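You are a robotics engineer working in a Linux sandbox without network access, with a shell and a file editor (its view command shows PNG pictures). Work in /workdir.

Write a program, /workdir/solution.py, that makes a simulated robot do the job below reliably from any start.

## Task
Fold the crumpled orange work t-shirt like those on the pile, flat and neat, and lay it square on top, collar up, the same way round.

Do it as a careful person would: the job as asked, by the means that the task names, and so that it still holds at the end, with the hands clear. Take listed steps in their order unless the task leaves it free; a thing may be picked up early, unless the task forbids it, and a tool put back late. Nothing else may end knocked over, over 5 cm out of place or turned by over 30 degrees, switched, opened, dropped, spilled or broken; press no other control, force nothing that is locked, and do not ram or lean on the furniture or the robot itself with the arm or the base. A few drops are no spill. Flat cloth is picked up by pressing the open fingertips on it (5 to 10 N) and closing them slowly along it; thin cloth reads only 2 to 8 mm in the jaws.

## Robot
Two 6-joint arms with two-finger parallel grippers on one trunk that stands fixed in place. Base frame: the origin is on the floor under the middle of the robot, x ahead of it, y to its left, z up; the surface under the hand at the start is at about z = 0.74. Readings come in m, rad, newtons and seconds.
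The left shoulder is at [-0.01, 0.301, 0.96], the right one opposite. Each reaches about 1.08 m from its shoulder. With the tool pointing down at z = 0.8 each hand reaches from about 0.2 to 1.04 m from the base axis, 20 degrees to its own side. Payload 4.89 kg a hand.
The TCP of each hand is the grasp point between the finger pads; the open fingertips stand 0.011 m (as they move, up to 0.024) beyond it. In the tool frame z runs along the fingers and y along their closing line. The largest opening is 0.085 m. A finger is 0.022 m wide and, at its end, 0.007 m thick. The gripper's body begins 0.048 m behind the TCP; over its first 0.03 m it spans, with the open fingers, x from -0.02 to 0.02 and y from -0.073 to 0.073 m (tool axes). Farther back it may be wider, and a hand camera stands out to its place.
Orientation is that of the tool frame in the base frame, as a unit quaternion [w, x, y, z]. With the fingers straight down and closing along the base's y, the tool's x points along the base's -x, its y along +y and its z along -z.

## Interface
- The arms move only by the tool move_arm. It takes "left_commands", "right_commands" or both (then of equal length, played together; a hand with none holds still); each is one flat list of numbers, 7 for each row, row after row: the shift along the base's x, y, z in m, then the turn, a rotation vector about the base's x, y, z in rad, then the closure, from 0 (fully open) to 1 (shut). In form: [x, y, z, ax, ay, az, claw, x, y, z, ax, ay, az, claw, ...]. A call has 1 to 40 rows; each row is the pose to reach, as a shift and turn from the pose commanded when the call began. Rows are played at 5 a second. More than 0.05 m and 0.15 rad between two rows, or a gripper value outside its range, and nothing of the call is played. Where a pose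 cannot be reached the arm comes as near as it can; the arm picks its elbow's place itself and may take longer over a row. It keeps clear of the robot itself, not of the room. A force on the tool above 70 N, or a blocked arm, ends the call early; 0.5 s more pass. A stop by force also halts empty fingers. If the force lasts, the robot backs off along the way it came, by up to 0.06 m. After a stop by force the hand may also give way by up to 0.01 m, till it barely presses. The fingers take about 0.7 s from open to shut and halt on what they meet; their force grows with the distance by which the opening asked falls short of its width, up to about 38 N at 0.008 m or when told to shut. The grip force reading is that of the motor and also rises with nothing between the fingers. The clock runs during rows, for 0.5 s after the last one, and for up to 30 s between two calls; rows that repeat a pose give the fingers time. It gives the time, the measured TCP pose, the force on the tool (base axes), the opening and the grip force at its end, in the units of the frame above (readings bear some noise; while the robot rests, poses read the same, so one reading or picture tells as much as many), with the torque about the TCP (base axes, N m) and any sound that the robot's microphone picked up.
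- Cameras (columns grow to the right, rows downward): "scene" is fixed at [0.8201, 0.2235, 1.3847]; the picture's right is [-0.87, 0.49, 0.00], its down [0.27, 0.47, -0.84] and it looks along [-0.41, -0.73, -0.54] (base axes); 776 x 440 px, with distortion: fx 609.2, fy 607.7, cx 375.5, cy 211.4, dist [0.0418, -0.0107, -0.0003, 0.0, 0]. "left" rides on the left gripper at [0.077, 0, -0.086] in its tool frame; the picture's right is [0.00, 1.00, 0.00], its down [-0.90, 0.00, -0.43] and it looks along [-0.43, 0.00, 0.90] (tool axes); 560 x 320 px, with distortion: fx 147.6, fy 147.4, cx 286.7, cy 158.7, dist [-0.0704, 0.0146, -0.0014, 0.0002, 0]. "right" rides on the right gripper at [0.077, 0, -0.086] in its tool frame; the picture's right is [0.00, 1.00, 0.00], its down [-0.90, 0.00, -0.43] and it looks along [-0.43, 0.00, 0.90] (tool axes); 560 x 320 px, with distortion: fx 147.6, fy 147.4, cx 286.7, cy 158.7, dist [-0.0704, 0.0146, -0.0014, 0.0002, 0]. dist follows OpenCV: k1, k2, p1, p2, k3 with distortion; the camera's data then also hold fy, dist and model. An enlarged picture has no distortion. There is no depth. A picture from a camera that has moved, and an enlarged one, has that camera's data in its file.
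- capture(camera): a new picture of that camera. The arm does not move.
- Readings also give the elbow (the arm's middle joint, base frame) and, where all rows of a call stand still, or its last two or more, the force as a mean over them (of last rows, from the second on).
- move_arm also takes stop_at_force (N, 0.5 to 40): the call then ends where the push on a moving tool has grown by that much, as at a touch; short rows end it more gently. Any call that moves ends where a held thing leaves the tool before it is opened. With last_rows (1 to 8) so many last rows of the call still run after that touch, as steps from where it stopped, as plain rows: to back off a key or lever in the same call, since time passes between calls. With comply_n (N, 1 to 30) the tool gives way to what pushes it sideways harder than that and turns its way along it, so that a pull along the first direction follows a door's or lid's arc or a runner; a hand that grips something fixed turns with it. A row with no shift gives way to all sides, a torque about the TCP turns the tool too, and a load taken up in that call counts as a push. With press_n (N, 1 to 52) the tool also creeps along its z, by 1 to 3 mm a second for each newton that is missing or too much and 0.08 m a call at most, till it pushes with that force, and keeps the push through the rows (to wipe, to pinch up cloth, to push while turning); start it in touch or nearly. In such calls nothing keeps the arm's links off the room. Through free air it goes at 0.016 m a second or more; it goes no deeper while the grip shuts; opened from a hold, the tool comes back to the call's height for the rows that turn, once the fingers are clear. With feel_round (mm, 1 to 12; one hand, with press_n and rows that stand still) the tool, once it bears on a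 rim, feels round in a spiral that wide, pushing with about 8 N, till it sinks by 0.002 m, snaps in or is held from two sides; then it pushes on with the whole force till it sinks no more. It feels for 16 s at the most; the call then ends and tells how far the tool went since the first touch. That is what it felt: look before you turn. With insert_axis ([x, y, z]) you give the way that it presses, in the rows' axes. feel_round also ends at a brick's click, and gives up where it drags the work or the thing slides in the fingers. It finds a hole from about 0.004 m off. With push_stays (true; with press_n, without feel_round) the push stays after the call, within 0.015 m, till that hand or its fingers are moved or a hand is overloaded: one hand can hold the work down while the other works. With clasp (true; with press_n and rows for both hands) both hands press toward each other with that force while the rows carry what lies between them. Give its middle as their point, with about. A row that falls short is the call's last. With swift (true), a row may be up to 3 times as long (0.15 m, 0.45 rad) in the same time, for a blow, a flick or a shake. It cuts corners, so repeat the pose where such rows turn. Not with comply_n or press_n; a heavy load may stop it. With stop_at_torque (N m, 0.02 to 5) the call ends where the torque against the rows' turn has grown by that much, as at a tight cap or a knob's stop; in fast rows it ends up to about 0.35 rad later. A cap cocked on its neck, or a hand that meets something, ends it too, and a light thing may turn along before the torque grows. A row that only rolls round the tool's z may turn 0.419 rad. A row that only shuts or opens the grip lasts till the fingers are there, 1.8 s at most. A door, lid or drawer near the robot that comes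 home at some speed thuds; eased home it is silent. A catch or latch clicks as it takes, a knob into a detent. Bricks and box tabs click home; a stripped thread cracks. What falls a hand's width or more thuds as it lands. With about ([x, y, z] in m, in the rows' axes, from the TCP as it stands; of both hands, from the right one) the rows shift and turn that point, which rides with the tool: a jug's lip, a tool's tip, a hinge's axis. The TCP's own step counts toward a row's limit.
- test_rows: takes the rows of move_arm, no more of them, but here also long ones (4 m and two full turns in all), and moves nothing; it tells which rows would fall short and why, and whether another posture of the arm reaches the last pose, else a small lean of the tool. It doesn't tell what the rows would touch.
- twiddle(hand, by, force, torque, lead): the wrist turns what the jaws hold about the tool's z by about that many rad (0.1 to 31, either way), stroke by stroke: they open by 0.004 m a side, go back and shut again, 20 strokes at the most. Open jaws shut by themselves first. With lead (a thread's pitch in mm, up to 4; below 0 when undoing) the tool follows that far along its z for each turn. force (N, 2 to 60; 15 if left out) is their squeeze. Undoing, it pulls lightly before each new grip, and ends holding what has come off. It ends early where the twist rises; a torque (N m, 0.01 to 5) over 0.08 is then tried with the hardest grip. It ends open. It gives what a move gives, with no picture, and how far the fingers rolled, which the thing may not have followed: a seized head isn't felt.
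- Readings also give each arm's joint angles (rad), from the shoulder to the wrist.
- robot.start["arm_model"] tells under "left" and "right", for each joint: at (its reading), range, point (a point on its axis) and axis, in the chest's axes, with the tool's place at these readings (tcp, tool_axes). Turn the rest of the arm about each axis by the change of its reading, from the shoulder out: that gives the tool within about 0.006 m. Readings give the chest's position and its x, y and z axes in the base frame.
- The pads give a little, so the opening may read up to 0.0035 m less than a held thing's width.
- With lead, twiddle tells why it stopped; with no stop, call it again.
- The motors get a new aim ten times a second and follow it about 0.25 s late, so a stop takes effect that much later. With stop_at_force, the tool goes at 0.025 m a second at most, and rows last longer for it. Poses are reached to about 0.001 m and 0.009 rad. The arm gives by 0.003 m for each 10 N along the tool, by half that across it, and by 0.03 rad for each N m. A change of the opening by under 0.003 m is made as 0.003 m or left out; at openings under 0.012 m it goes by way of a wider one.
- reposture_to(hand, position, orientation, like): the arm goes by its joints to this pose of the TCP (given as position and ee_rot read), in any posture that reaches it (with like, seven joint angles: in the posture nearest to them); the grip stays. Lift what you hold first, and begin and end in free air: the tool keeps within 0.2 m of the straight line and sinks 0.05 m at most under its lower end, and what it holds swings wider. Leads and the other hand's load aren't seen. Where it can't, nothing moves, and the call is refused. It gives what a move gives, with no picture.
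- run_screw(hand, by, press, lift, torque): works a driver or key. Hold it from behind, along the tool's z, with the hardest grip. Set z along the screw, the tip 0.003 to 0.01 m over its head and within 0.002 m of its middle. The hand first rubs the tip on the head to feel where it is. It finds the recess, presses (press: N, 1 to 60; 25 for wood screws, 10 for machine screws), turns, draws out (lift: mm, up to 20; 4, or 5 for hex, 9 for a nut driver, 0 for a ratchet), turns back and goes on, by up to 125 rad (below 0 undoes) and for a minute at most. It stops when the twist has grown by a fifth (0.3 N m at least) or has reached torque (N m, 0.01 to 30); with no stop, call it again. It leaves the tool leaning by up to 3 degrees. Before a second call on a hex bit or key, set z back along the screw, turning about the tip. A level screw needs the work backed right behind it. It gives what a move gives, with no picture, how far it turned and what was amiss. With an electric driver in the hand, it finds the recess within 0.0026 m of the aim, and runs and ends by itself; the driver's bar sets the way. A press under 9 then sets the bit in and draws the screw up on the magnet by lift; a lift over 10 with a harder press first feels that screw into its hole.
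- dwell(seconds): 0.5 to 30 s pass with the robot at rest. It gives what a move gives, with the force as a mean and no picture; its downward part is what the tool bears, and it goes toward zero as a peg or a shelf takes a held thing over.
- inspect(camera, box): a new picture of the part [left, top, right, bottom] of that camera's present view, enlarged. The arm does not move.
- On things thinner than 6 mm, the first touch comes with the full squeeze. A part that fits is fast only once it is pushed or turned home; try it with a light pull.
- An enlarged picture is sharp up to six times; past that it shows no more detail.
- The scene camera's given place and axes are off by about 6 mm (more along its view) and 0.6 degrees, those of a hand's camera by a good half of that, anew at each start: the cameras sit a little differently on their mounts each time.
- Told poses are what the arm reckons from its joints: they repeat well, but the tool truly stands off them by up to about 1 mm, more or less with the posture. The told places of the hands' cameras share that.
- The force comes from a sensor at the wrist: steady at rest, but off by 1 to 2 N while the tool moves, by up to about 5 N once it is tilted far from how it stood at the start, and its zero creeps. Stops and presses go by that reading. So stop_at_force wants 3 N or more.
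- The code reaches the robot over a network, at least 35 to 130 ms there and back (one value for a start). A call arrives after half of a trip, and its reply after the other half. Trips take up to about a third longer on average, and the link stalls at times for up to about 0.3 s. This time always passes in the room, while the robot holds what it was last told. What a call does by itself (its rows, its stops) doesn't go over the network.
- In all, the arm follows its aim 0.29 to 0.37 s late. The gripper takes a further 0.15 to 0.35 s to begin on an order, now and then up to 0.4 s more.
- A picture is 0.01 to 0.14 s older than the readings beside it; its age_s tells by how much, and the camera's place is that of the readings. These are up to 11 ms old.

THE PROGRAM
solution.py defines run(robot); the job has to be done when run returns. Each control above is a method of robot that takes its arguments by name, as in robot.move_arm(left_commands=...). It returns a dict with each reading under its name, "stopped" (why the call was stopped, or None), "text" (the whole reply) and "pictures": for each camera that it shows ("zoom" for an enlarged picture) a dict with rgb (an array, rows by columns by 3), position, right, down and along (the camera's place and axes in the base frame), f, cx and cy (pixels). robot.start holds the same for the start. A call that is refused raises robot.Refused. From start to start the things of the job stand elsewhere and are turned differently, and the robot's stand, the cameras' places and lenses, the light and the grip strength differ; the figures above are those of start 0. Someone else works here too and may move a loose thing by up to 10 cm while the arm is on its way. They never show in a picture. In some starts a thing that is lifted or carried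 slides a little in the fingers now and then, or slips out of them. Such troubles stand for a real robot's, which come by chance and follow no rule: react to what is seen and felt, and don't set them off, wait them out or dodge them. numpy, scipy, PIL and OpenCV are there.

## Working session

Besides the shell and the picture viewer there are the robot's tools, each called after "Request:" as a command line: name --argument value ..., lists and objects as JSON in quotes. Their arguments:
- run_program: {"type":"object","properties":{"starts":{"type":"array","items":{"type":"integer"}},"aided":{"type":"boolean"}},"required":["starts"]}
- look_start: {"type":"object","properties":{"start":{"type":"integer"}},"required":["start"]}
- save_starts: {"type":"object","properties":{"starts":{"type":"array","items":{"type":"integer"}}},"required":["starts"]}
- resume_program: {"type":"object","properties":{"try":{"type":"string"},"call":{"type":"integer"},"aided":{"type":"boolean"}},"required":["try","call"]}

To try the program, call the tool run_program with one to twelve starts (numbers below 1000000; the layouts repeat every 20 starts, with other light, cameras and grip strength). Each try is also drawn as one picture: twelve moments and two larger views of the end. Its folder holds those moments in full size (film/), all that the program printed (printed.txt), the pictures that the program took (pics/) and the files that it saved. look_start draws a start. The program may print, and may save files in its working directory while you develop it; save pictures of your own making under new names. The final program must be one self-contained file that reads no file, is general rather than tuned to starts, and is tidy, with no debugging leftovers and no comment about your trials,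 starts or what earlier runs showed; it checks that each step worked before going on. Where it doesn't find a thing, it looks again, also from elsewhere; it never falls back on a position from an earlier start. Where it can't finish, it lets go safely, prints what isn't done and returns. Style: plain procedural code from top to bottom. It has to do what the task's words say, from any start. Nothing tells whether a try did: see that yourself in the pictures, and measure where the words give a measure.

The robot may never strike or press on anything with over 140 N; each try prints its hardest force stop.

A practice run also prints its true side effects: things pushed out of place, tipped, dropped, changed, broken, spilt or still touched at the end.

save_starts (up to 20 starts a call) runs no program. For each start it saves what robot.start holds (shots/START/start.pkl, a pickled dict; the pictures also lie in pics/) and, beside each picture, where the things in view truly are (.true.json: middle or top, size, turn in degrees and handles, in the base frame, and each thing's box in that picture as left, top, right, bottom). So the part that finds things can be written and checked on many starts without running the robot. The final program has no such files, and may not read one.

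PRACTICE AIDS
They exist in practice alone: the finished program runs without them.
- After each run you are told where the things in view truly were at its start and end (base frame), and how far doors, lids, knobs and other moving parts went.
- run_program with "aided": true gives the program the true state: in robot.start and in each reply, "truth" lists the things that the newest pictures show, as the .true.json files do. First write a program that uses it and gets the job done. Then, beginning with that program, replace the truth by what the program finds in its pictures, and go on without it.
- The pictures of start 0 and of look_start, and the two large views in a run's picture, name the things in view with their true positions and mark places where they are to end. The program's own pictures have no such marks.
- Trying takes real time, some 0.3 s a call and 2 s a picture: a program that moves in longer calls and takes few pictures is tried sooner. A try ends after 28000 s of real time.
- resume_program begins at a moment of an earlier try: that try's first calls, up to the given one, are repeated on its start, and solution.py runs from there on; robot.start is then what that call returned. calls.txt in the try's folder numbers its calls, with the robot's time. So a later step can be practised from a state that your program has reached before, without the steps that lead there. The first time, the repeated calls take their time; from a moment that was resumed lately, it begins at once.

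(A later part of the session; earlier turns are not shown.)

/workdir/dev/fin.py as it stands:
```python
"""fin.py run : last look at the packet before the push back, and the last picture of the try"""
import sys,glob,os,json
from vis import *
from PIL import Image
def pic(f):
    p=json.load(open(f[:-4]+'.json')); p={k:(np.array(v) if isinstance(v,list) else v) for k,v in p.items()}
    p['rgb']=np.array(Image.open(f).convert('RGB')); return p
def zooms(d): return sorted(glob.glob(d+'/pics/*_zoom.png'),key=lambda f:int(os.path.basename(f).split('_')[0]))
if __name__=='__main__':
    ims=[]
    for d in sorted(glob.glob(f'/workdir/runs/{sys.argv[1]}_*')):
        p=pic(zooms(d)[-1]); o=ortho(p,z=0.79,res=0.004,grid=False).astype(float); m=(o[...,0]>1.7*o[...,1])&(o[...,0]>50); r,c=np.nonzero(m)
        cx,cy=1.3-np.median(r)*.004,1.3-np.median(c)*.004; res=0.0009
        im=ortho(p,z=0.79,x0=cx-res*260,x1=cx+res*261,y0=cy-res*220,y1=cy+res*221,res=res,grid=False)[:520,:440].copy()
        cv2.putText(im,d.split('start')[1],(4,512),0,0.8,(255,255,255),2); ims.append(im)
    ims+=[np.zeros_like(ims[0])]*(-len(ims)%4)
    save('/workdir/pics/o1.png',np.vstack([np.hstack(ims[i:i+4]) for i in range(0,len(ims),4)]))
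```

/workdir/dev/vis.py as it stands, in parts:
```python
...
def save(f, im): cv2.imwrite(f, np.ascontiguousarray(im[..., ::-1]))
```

View /workdir/pics/fin024.png

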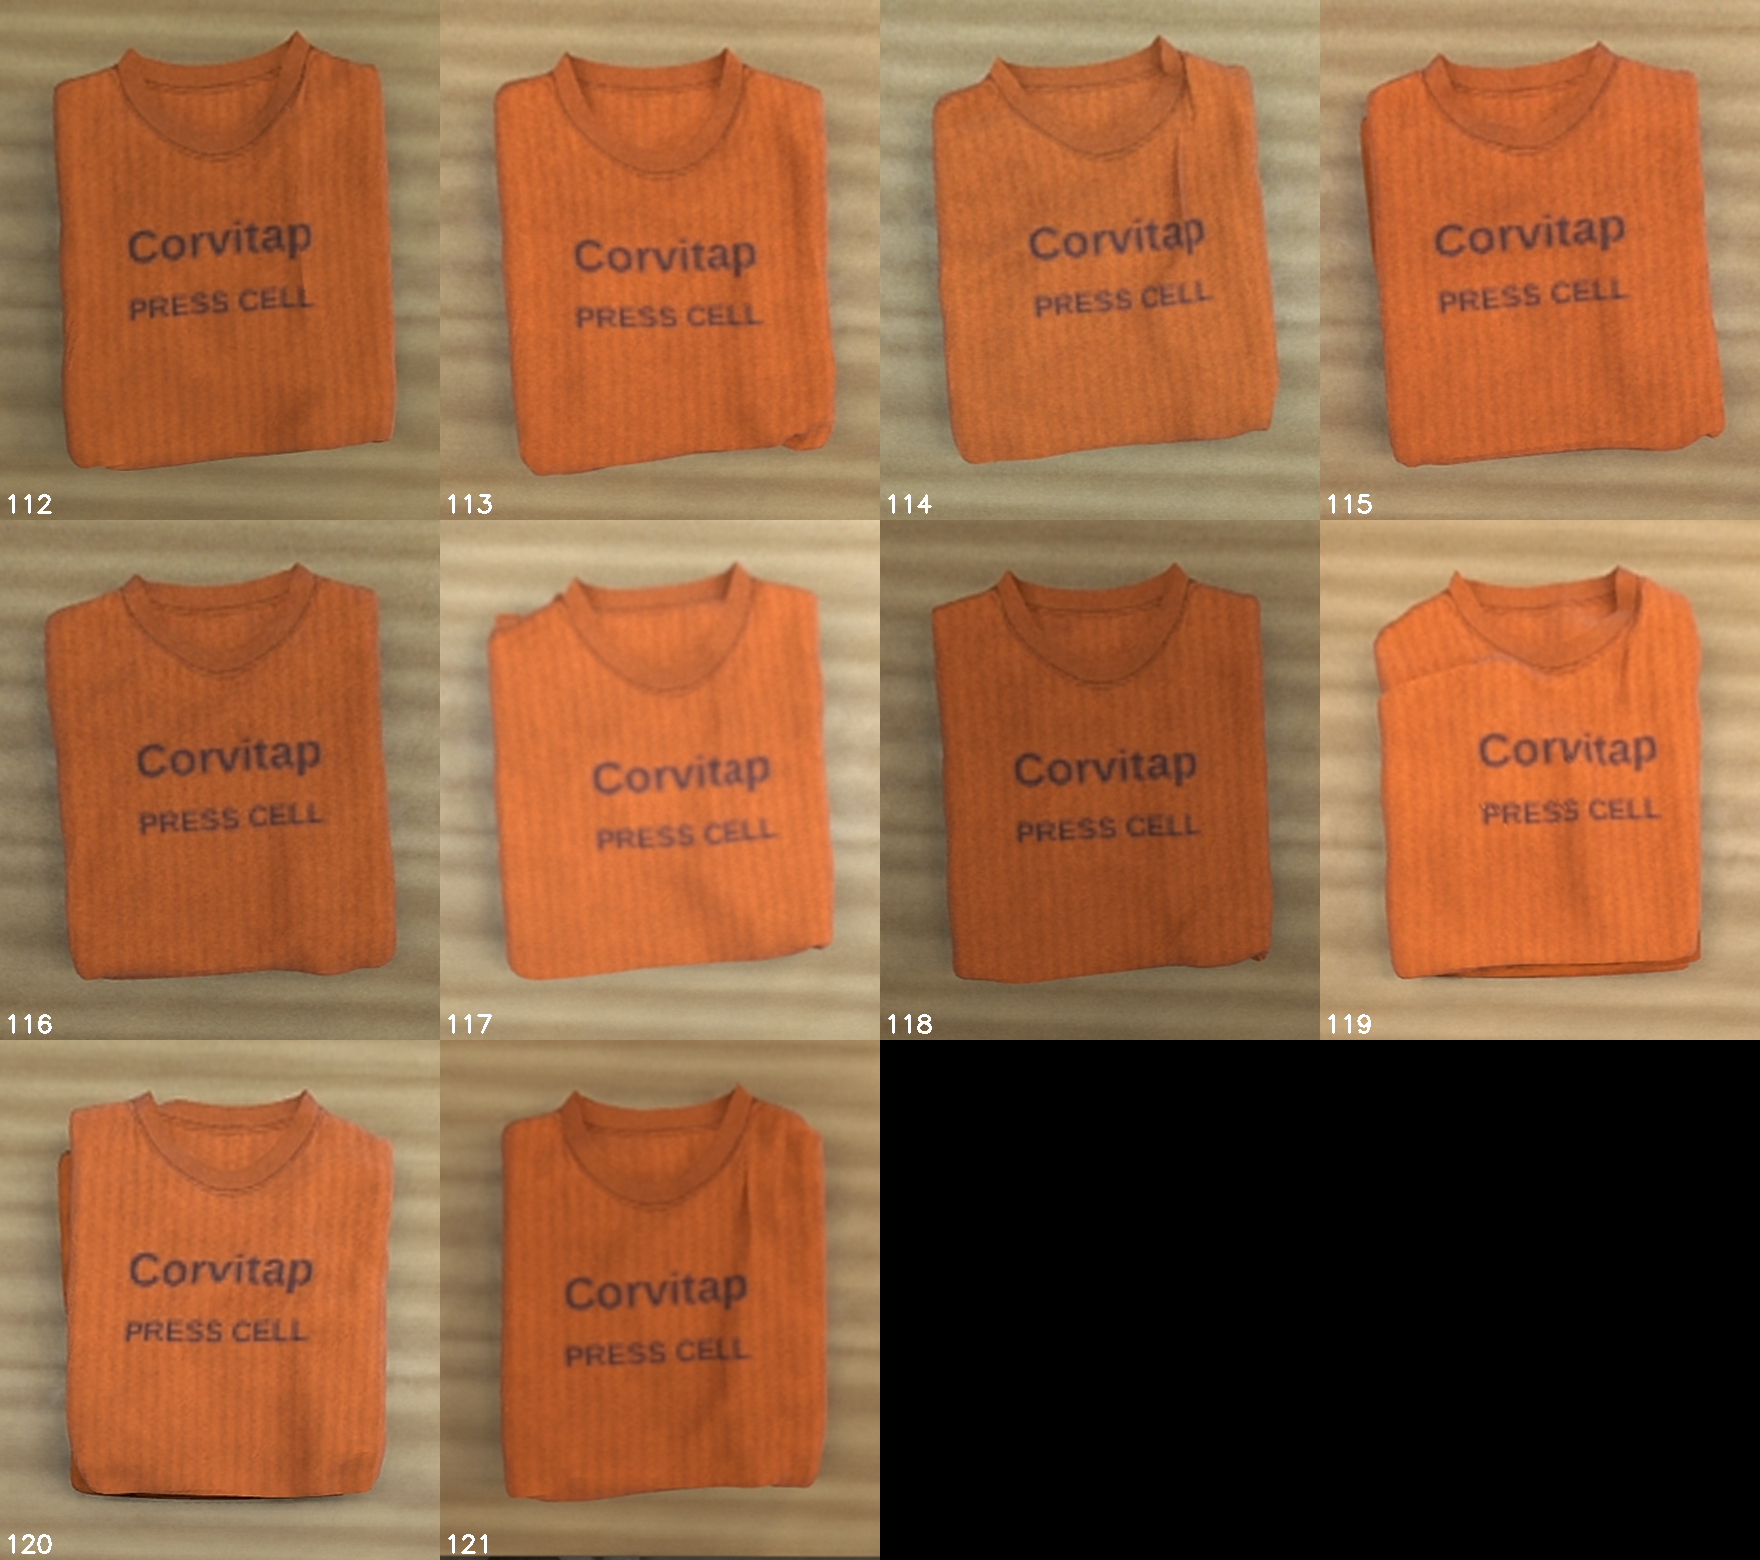

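View /workdir/pics/meas024.png

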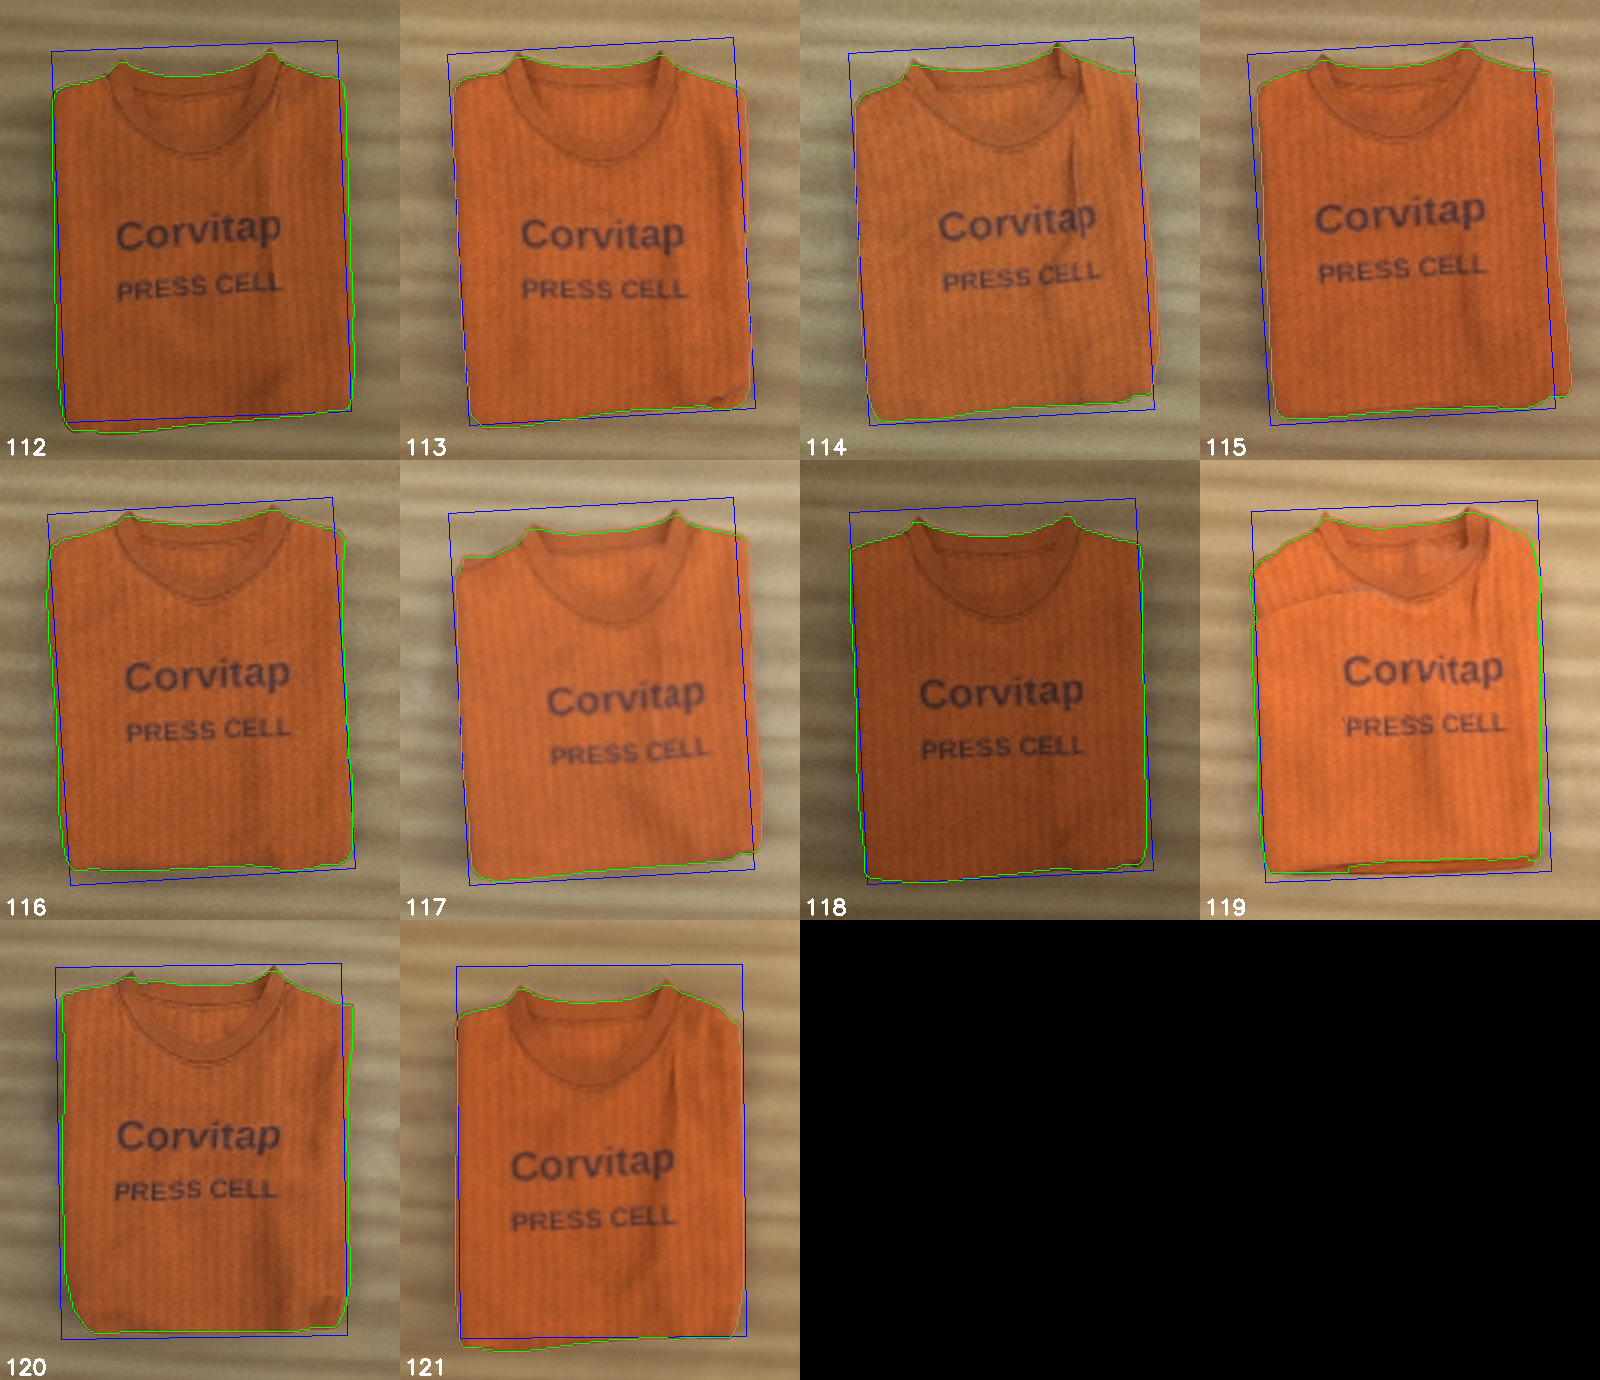

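```bash
cd /workdir/dev; cat hist.py; ls -la /workdir/pics | tail -8; ls /workdir/runs/024_start113; head -30 /workdir/runs/024_start113/calls.txt
```

```text
"""hist.py run starts : every enlarged look of a try"""
import sys
from fin import *
rows=[]
for s in sys.argv[2].split(','):
    d=f'/workdir/runs/{sys.argv[1]}_start{s}'; ims=[]
    calls=[l.split() for l in open(d+'/calls.txt')]; times=[c[1] for c in calls if len(c)>3 and c[3]=='inspect']
    for f,t in zip(zooms(d),times):
        p=pic(f); h,w=p['rgb'].shape[:2]; ray=p['along']+p['right']*(w/2-p['cx'])/p['f']+p['down']*(h/2-p['cy'])/p['f']
        c=p["position"]+ray*(0.745-p["position"][2])/ray[2]; cy=c[1]; cx=0.62
        im=ortho(p,x0=cx-0.42,x1=cx+0.45,y0=cy-0.47,y1=cy+0.47,res=0.0045,grid=False)[:190,:205].copy()
        cv2.putText(im,f"{s}:{os.path.basename(f)[:3]} t{float(t):.0f}",(3,186),0,0.45,(255,255,255)); ims.append(im)
    ims+=[np.zeros((190,205,3),np.uint8)]*(-len(ims)%9)
    rows+=[np.hstack(ims[i:i+9]) for i in range(0,len(ims),9)]
save('/workdir/pics/o1.png',np.vstack(rows))
-rw-r--r-- 1 agent agent 2542874 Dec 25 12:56 fin024.png
-rw-r--r-- 1 agent agent 2193112 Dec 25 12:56 meas024.png
-rw-r--r-- 1 agent agent 7749291 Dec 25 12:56 o1.png
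-rw-r--r-- 1 agent agent 3604545 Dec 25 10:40 o2.png
-rw-r--r-- 1 agent agent 4335507 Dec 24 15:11 starts0.png
-rw-r--r-- 1 agent agent 4358602 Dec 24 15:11 starts1.png
-rw-r--r-- 1 agent agent 4430370 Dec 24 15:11 starts2.png
-rw-r--r-- 1 agent agent 4390567 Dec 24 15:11 starts3.png
calls.txt
film
film.png
pics
printed.txt
solution.py
1 1.1 s dwell
2 3.8 s move_arm
3 3.9 s capture
4 7.5 s move_arm
5 7.6 s capture
6 7.9 s inspect
7 16.3 s move_arm
8 20.6 s move_arm
9 25.1 s move_arm
10 28.9 s move_arm
11 28.9 s capture
12 29.2 s test_rows
13 33.4 s move_arm
14 35.5 s move_arm
15 39.6 s move_arm
16 41.2 s move_arm
17 42.8 s move_arm
18 45.1 s move_arm
19 50.3 s move_arm
20 54.9 s move_arm
21 58.2 s move_arm
22 58.3 s capture
23 58.6 s test_rows
24 62.7 s move_arm
25 64.7 s move_arm
26 73.0 s move_arm
27 74.5 s move_arm
28 76.1 s move_arm
29 80.3 s move_arm
30 84.2 s move_arm
```

View /workdir/runs/024_start119/film.png

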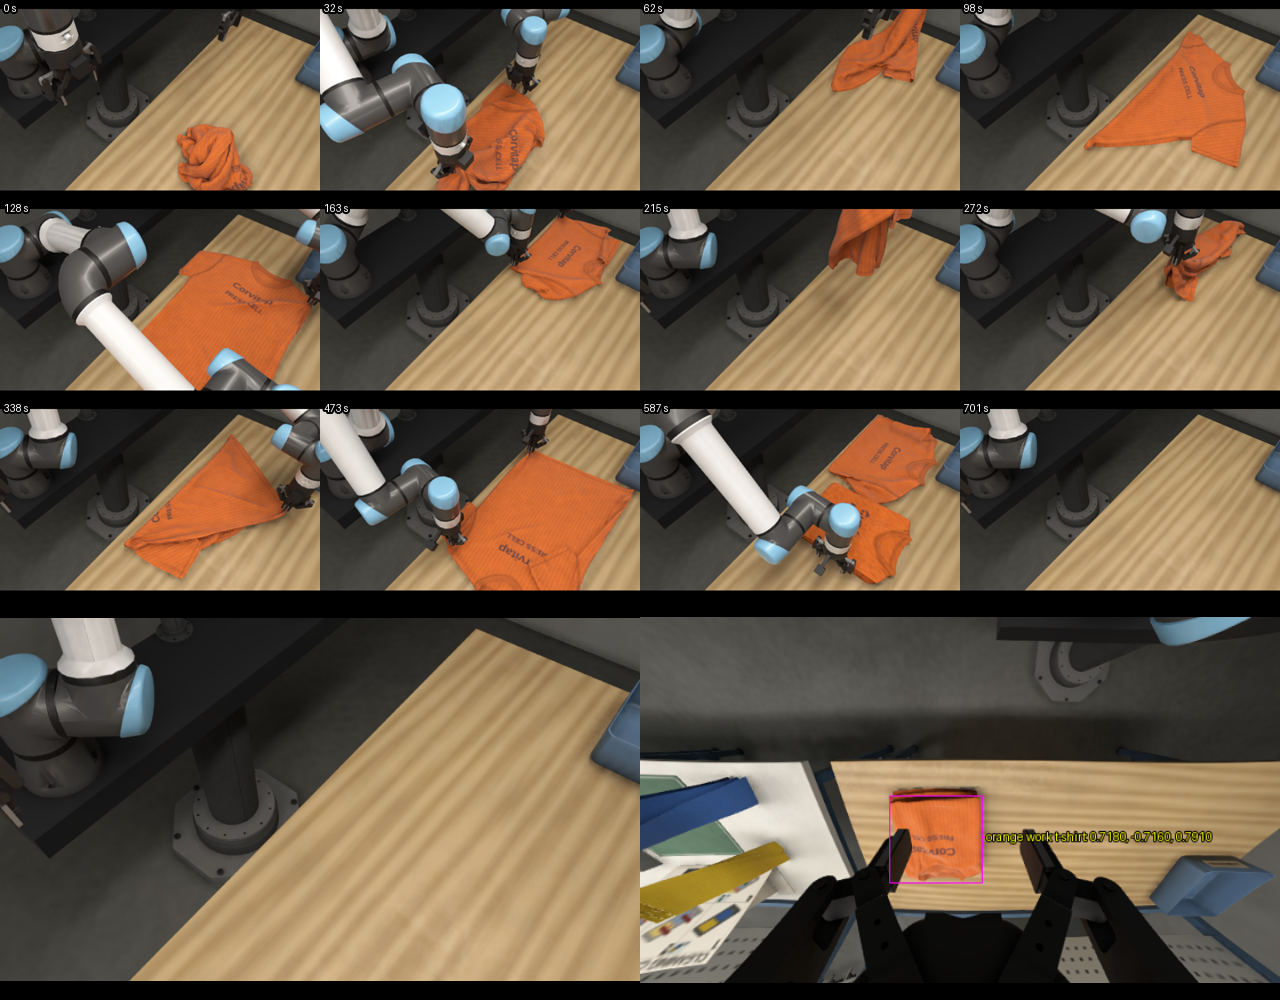

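View /workdir/runs/024_start114/film.png

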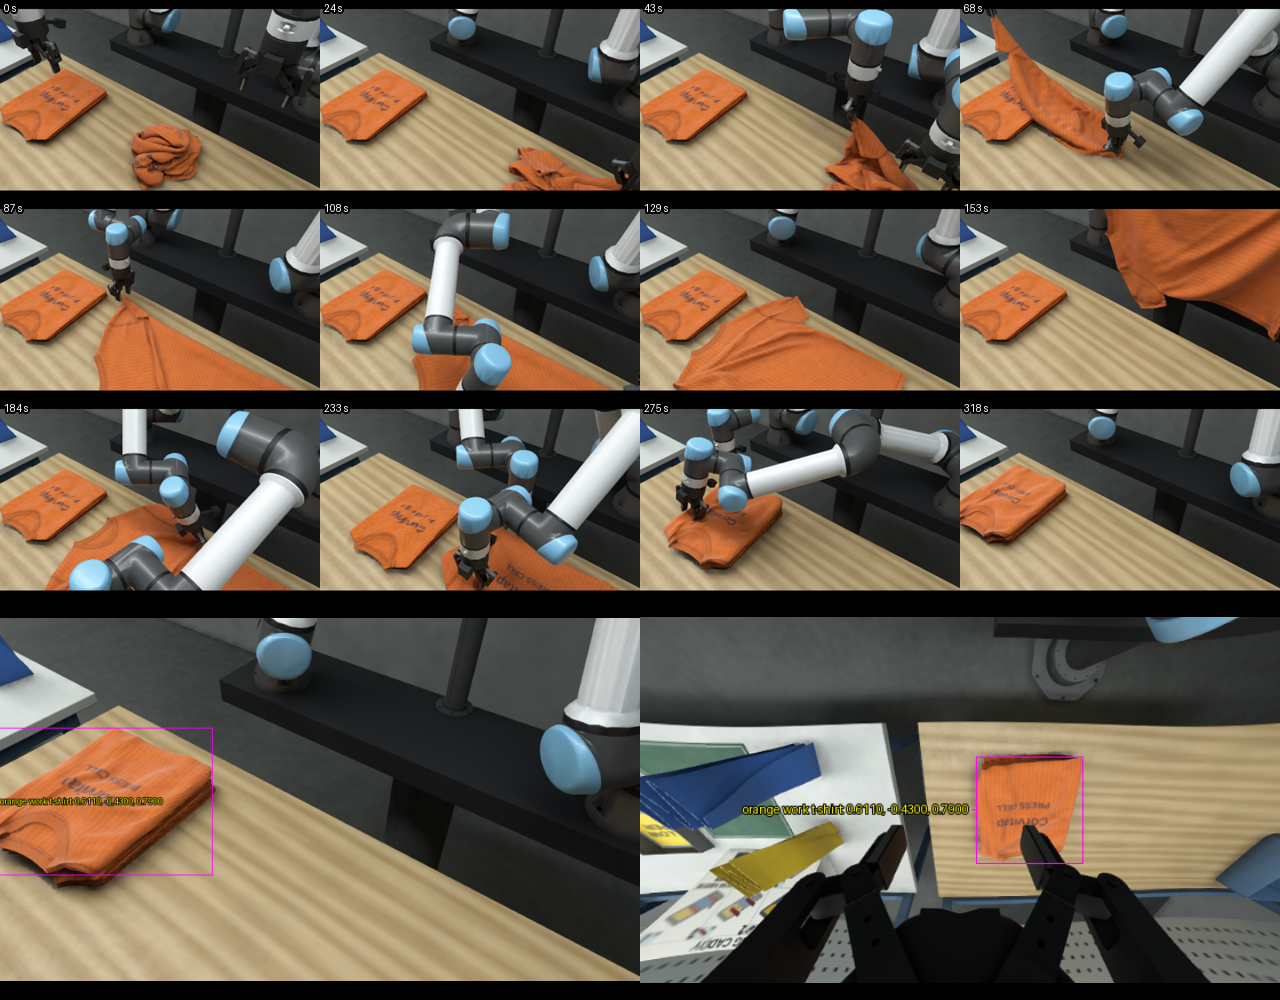

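```bash
cd /workdir/dev; python3 hist.py 024 113,115 && cp ../pics/o1.png ../pics/h1.png; python3 hist.py 024 112,114,116,117,118,119,120,121 && cp ../pics/o1.png ../pics/h2.png; python3 -c "
from PIL import Image
for n in ('h1','h2'): print(Image.open(f'/workdir/pics/{n}.png').size)"; cat /workdir/runs/024_start119/printed.txt; ls /workdir/runs/024_start119/film
```

```text
(1845, 1520)
(1845, 3420)
The shirt lies folded on the pile.
00_0s.png
01_32s.png
02_62s.png
03_98s.png
04_128s.png
05_163s.png
06_215s.png
07_272s.png
08_338s.png
09_473s.png
10_587s.png
11_701s.png
```

View /workdir/pics/h1.png

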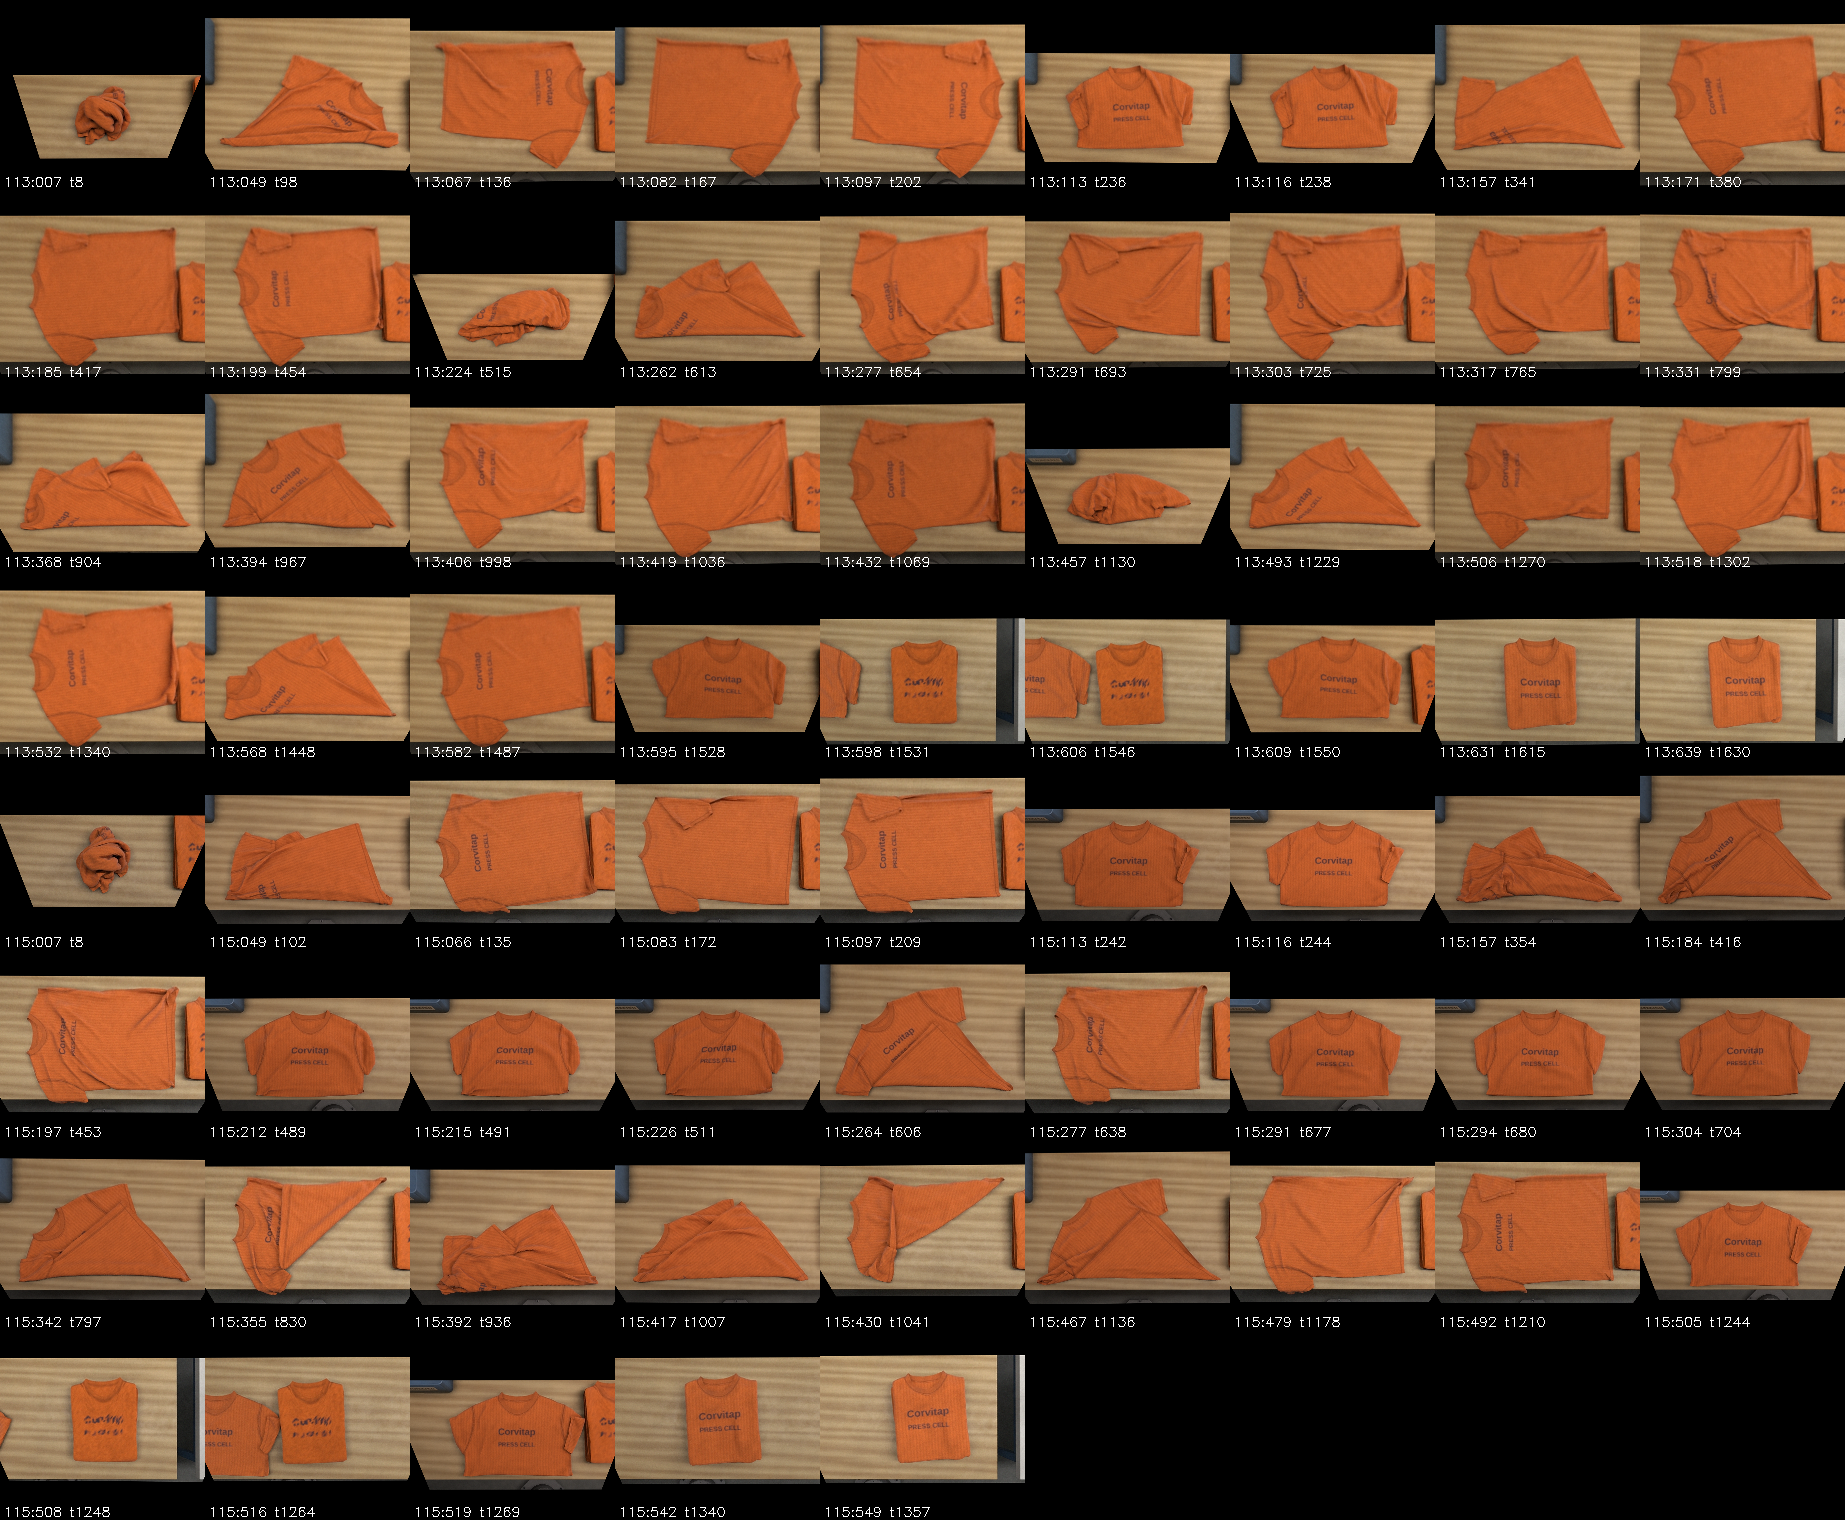

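```bash
cd /workdir/dev; python3 -c "
from PIL import Image
im=Image.open('/workdir/pics/h2.png'); im.crop((0,0,1845,1710)).save('/workdir/pics/h2a.png'); im.crop((0,1710,1845,3420)).save('/workdir/pics/h2b.png')"; sed -n 505,720p /workdir/solution.py
```

```text
            along = rot.apply([0, 0, 1])
            short = strain(h, np.r_[xy, TABLE + 0.05] - 0.024 * along, rot) + max(0, aside + SIDE[h] * 0.266 * along[1])
            short += in_bin(xy, rot) + (abs(turn + yaw - neutral) > 150 or abs(turn + yaw) > 170)
            awkward = abs(abs(yaw) - 90) + 0.6 * abs(tilt) + max(0, abs(tilt) - 25) + 10 * (yaw * wanted < 0)
            options.append((awkward + 5000 * short, rot, yaw, short))
    return min(options, key=lambda option: option[0])[1:]


def reachable(h, xy):
    return pinch_pose(h, xy)[2] < 0.01


def pinch(spots, level=TABLE, claw=0.55):
    """Presses the parted fingertips on the cloth at each hand's (xy, rotation) and closes them slowly.

    Tells whether all hold cloth; None if the spots are out of reach."""
    def over(h, up):
        xy, rot = spots[h]
        return np.r_[xy, level + up + 0.011 * abs(rot.apply([1, 0, 0])[2])] - fingertips(claw) * rot.apply([0, 0, 1])

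    approach = {h: [raised(h, 0.92), (over(h, 0.14) - 0.03 * rot.apply([0, 0, 1]) * [1, 1, 0], rot, claw), (over(h, 0.035),), ()]
                for h, (_, rot) in spots.items()}
    if any(in_bin(*spot) > 0.01 for spot in spots.values()) or not in_reach(approach):
        return None
    go(approach)
    if any(np.linalg.norm(S["last"][h + "_position"] - over(h, 0.035)) > 0.015 for h in spots):
        return None
    go({h: [(over(h, 0.006),)] for h in spots}, step=0.02, stop_at_force=8)
    play({h: [(S["pos"][h], S["rot"][h], c) for c in [claw, *np.linspace(claw, 1, 6), 1.0, 1.0]] for h in spots}, press_n=7)
    go({h: [(S["pos"][h] + [0, 0, 0.012],), ()] for h in spots}, step=0.005)
    return all(holds(h) for h in spots)


def take_line(a, b, claw=0.55):
    """Pinches a with the left hand and b with the right; the nearer hand leans aside if it must. Gives the line, or None."""
    turn = np.degrees(np.arctan2(b[0] - a[0], a[1] - b[1]))
    spots, nearer = dict(zip(HANDS, (a, b))), HANDS[int(b[0] < a[0])]
    crossed = abs(a[0] - b[0]) > 0.33 and SIDE[nearer] * spots[nearer][1] < -0.05
    for _ in range(2):
        for aside in (-1.0, 0.06, 0.11, 0.16)[int(crossed):]:
            poses = {h: pinch_pose(h, p, turn, aside=aside if h == nearer else -1.0) for h, p in spots.items()}
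            held = pinch({h: (spots[h], poses[h][0]) for h in HANDS}, claw=claw)
            if held is not None:
                line = {"middle": (a + b) / 2, "turn": turn, "length": np.linalg.norm(a - b), "yaw": {h: poses[h][1] for h in HANDS}}
                return line if held else None
        go({h: parked(h) for h in HANDS})
    return None


def carry(line, stations, step=0.048, first=0.0):
    """Moves the held line through stations of (x, y, height, turn in degrees, added length); tells if both hands still hold.

    Before that the hands rise by first, as they stand."""
    ways = {h: [(S["pos"][h] + [0, 0, first],)] if first else [] for h in HANDS}
    for x, y, z, turn, more in stations:
        for h in HANDS:
            xy = [x, y] + spin(np.radians(turn)) @ [0, SIDE[h] * (line["length"] + more) / 2]
            ways[h].append(aim(h, np.r_[xy, z], line["yaw"][h] + turn, 1.0))
    go(ways, step)
    return all(holds(h) for h in HANDS) and not S["last"]["stopped"]


def between(a, b, count):
    return list(np.linspace(a, b, count + 1)[1:])


def lift(line, station):
    """Raises a freshly pinched line to a station."""
    low = np.array([*line["middle"], TABLE + 0.1, line["turn"], 0])
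    return carry(line, between(low, station, 4) + [station], first=0.07)


def tauten(most):
    """Parts the hands along y, by this much at most, till the cloth between them pulls; gives their distance."""
    go({h: [(S["pos"][h] + [0, SIDE[h] * max(most, 0.005) / 2, 0],)] for h in HANDS}, step=0.02, stop_at_force=3)
    return np.linalg.norm(fingertip("left") - fingertip("right"))


def lay(line, drop, x_from, x_to, y, taut):
    """Lets the held cloth hang free, draws it from x_from to x_to while it sinks onto the table, and lets go."""
    first = np.array([x_from, y, TABLE + drop + 0.01, 0, taut])
    here = np.r_[(fingertip("left") + fingertip("right")) / 2, 0, taut]
    if not carry(line, between(here, first + [0, 0, 0.02, 0, 0], 2) + [first] * 3):
        return False
    last = np.array([x_to - 0.025 * np.sign(x_to - x_from), y, TABLE + 0.03, 0, taut])
    if not carry(line, between(first, last, 5) + [(x_to, y, TABLE + 0.016, 0, max(0, taut - 0.03))] * 2):
        return False
    let_go(HANDS)
    return True


def fingertip(h):
    return S["pos"][h] + S["rot"][h].apply([0, 0, 0.024])


def sweep(h, points, yaw, claw):
    """Waypoints that take one hand's fingertips through these points."""
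    points = [fingertip(h)] + [np.array(p, float) for p in points]
    return [aim(h, p, yaw, claw) for a, b in zip(points, points[1:]) for p in between(a, b, 1 + int(np.linalg.norm(b - a) / 0.19))]


def parked(h):
    return [raised(h, 0.95), ([0.42, SIDE[h] * 0.62, 1.15], tool(), 0.0)]


# ---------------------------------------------------------------- looking


def look(h, near, y, z, least_tilt=0):
    """A picture from above that shows the table from x = near on; the other hand makes room unless it holds the shirt."""
    options = []
    for inward in np.arange(0, 0.31, 0.05):
        for tilt in range(least_tilt, 45, 4):
            rot = tool(0, tilt, 0)
            eye = [near + (z - TABLE) * np.tan(np.radians(21 - tilt)), y + inward * np.sign(ARM_BASE[h][1] - y), z]
            pos = eye - rot.apply([0.077, 0, -0.086])
            options.append((5000 * strain(h, pos, rot) + tilt + 100 * inward, pos, rot))
    goals = {h: [raised(h, 0.95), (*min(options, key=lambda option: option[0])[1:], 0.0), ()]}
    if S["claw"][OTHER[h]] < 1:
        goals[OTHER[h]] = parked(OTHER[h])
    go(goals)
    return S["robot"].capture(camera=h)["pictures"][h]


def enlarge(h, pic, xy, margin):
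    """An enlarged picture of the part of the table around these points."""
    low, high = np.min(xy, 0) - margin, np.max(xy, 0) + margin
    u, v = project(pic, [(x, y, TABLE) for x in (low[0], high[0]) for y in (low[1], high[1])])
    rows, cols = pic["rgb"].shape[:2]
    part = [np.clip(u.min(), 0, cols - 61), np.clip(v.min(), 0, rows - 61), np.clip(u.max(), 60, cols - 1), np.clip(v.max(), 60, rows - 1)]
    return S["robot"].inspect(camera=h, box=[int(edge) for edge in part])["pictures"]["zoom"]


def survey():
    """Finds the pile, the table's front edge and the bin."""
    for h, near, y in (("right", 0.22, -0.45), ("right", 0.32, -0.75), ("right", 0.32, -0.1), ("left", 0.25, 0.3)):
        pic = look(h, near, y, 1.41)
        S["pile"] = pile_in(pic)
        if S["pile"] is not None:
            S["front"], S["end"], S["bin"] = room_in(pic)
            S["pile shade"] = pile_shade(pic)
            found = cloth_in(pic)[1]
            S["shirt y"] = found[0][:, 1].mean() if found else S["pile"][1] + 0.5
            return True
    return False


def look_at_pile():
    pic = look("right", S["pile"][0] - 0.25, S["pile"][1], 1.33)
    pic = enlarge("right", pic, place(S["pile"], FOLDED), 0.11)
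    return pic


def find_pile():
    """Measures the pile's place and shade anew; tells whether it was seen."""
    for shift in (0, -0.08, 0.16):
        S["pile"][0] += shift
        pic = look_at_pile()
        seen = pile_in(pic, S["pile"])
        if seen is not None:
            S["pile"] = seen
            S["pile shade"] = pile_shade(pic)
            return True
    S["pile"][0] -= 0.08
    return False


def find_shirt(near=None):
    """The table's map and the shirt's outline, seen from above it; the outline is None if it isn't found."""
    places = [S["shirt y"]] + [S["pile"][1] + dy for dy in (0.3, 0.9, -0.1)]
    for tries_left in range(3, -1, -1):
        y = places.pop(0)
        hand = "left" if y > 0.05 else "right"
        pic = look(hand, max(0.22, S["front"] - 0.02), y, 1.36, 12) if near is None else look(hand, near, y, 1.3)
        moved = pile_in(pic)
        if moved is not None and 0.04 < np.linalg.norm(moved[:2] - S["pile"][:2]) < 0.14 and abs(moved[2] - S["pile"][2]) < 0.6:
            S["pile"] = moved
        found = cloth_in(pic)[1]
        if not found:
            continue
        S["shirt y"] = (found[0][:, 1].min() + found[0][:, 1].max()) / 2
        if abs(S["shirt y"] - y) < 0.2 or not tries_left:
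            pic = enlarge(hand, pic, found[0], 0.06)
            view, closer = cloth_in(pic)
            return view, (closer or found)[0]
        places.insert(0, S["shirt y"])
    return None, None


# ---------------------------------------------------------------- spreading

def pile_left():
    return S["pile"][1] + PILE_WIDTH / 2


def free_middle():
    """The y of the free table between the pile and the bin, as near to the robot's middle as may be."""
    return min(max(0, pile_left() + 0.45), S["bin"][1] - 0.3)


def take_heap(ring):
    """Closes a hand in the top of a heap; gives the hand and its yaw, or None."""
    middle = ring.mean(0)
    h = "left" if middle[1] > 0 else "right"
    way = [raised(h, 1.0), (np.r_[middle, 0.95], tool(), 0.0), (np.r_[middle, 0.83],), (None, None, 0.5), (None, None, 1.0), ()]
    go({h: way, OTHER[h]: parked(OTHER[h])})
    return (h, 0) if holds(h) else None


def take_spot(h, spot, turn=0, level=TABLE, claw=0.55):
    """Pinches the cloth with one hand, across a line of this turn; gives the hand and its yaw, or None."""
    rot, yaw, _ = pinch_pose(h, spot, turn, wanted=-turn or -90 * SIDE[h])
    held = pinch({h: (spot, rot)}, level, claw)
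    if held is False:
        let_go([h])
    return (h, turn + yaw) if held else None
```

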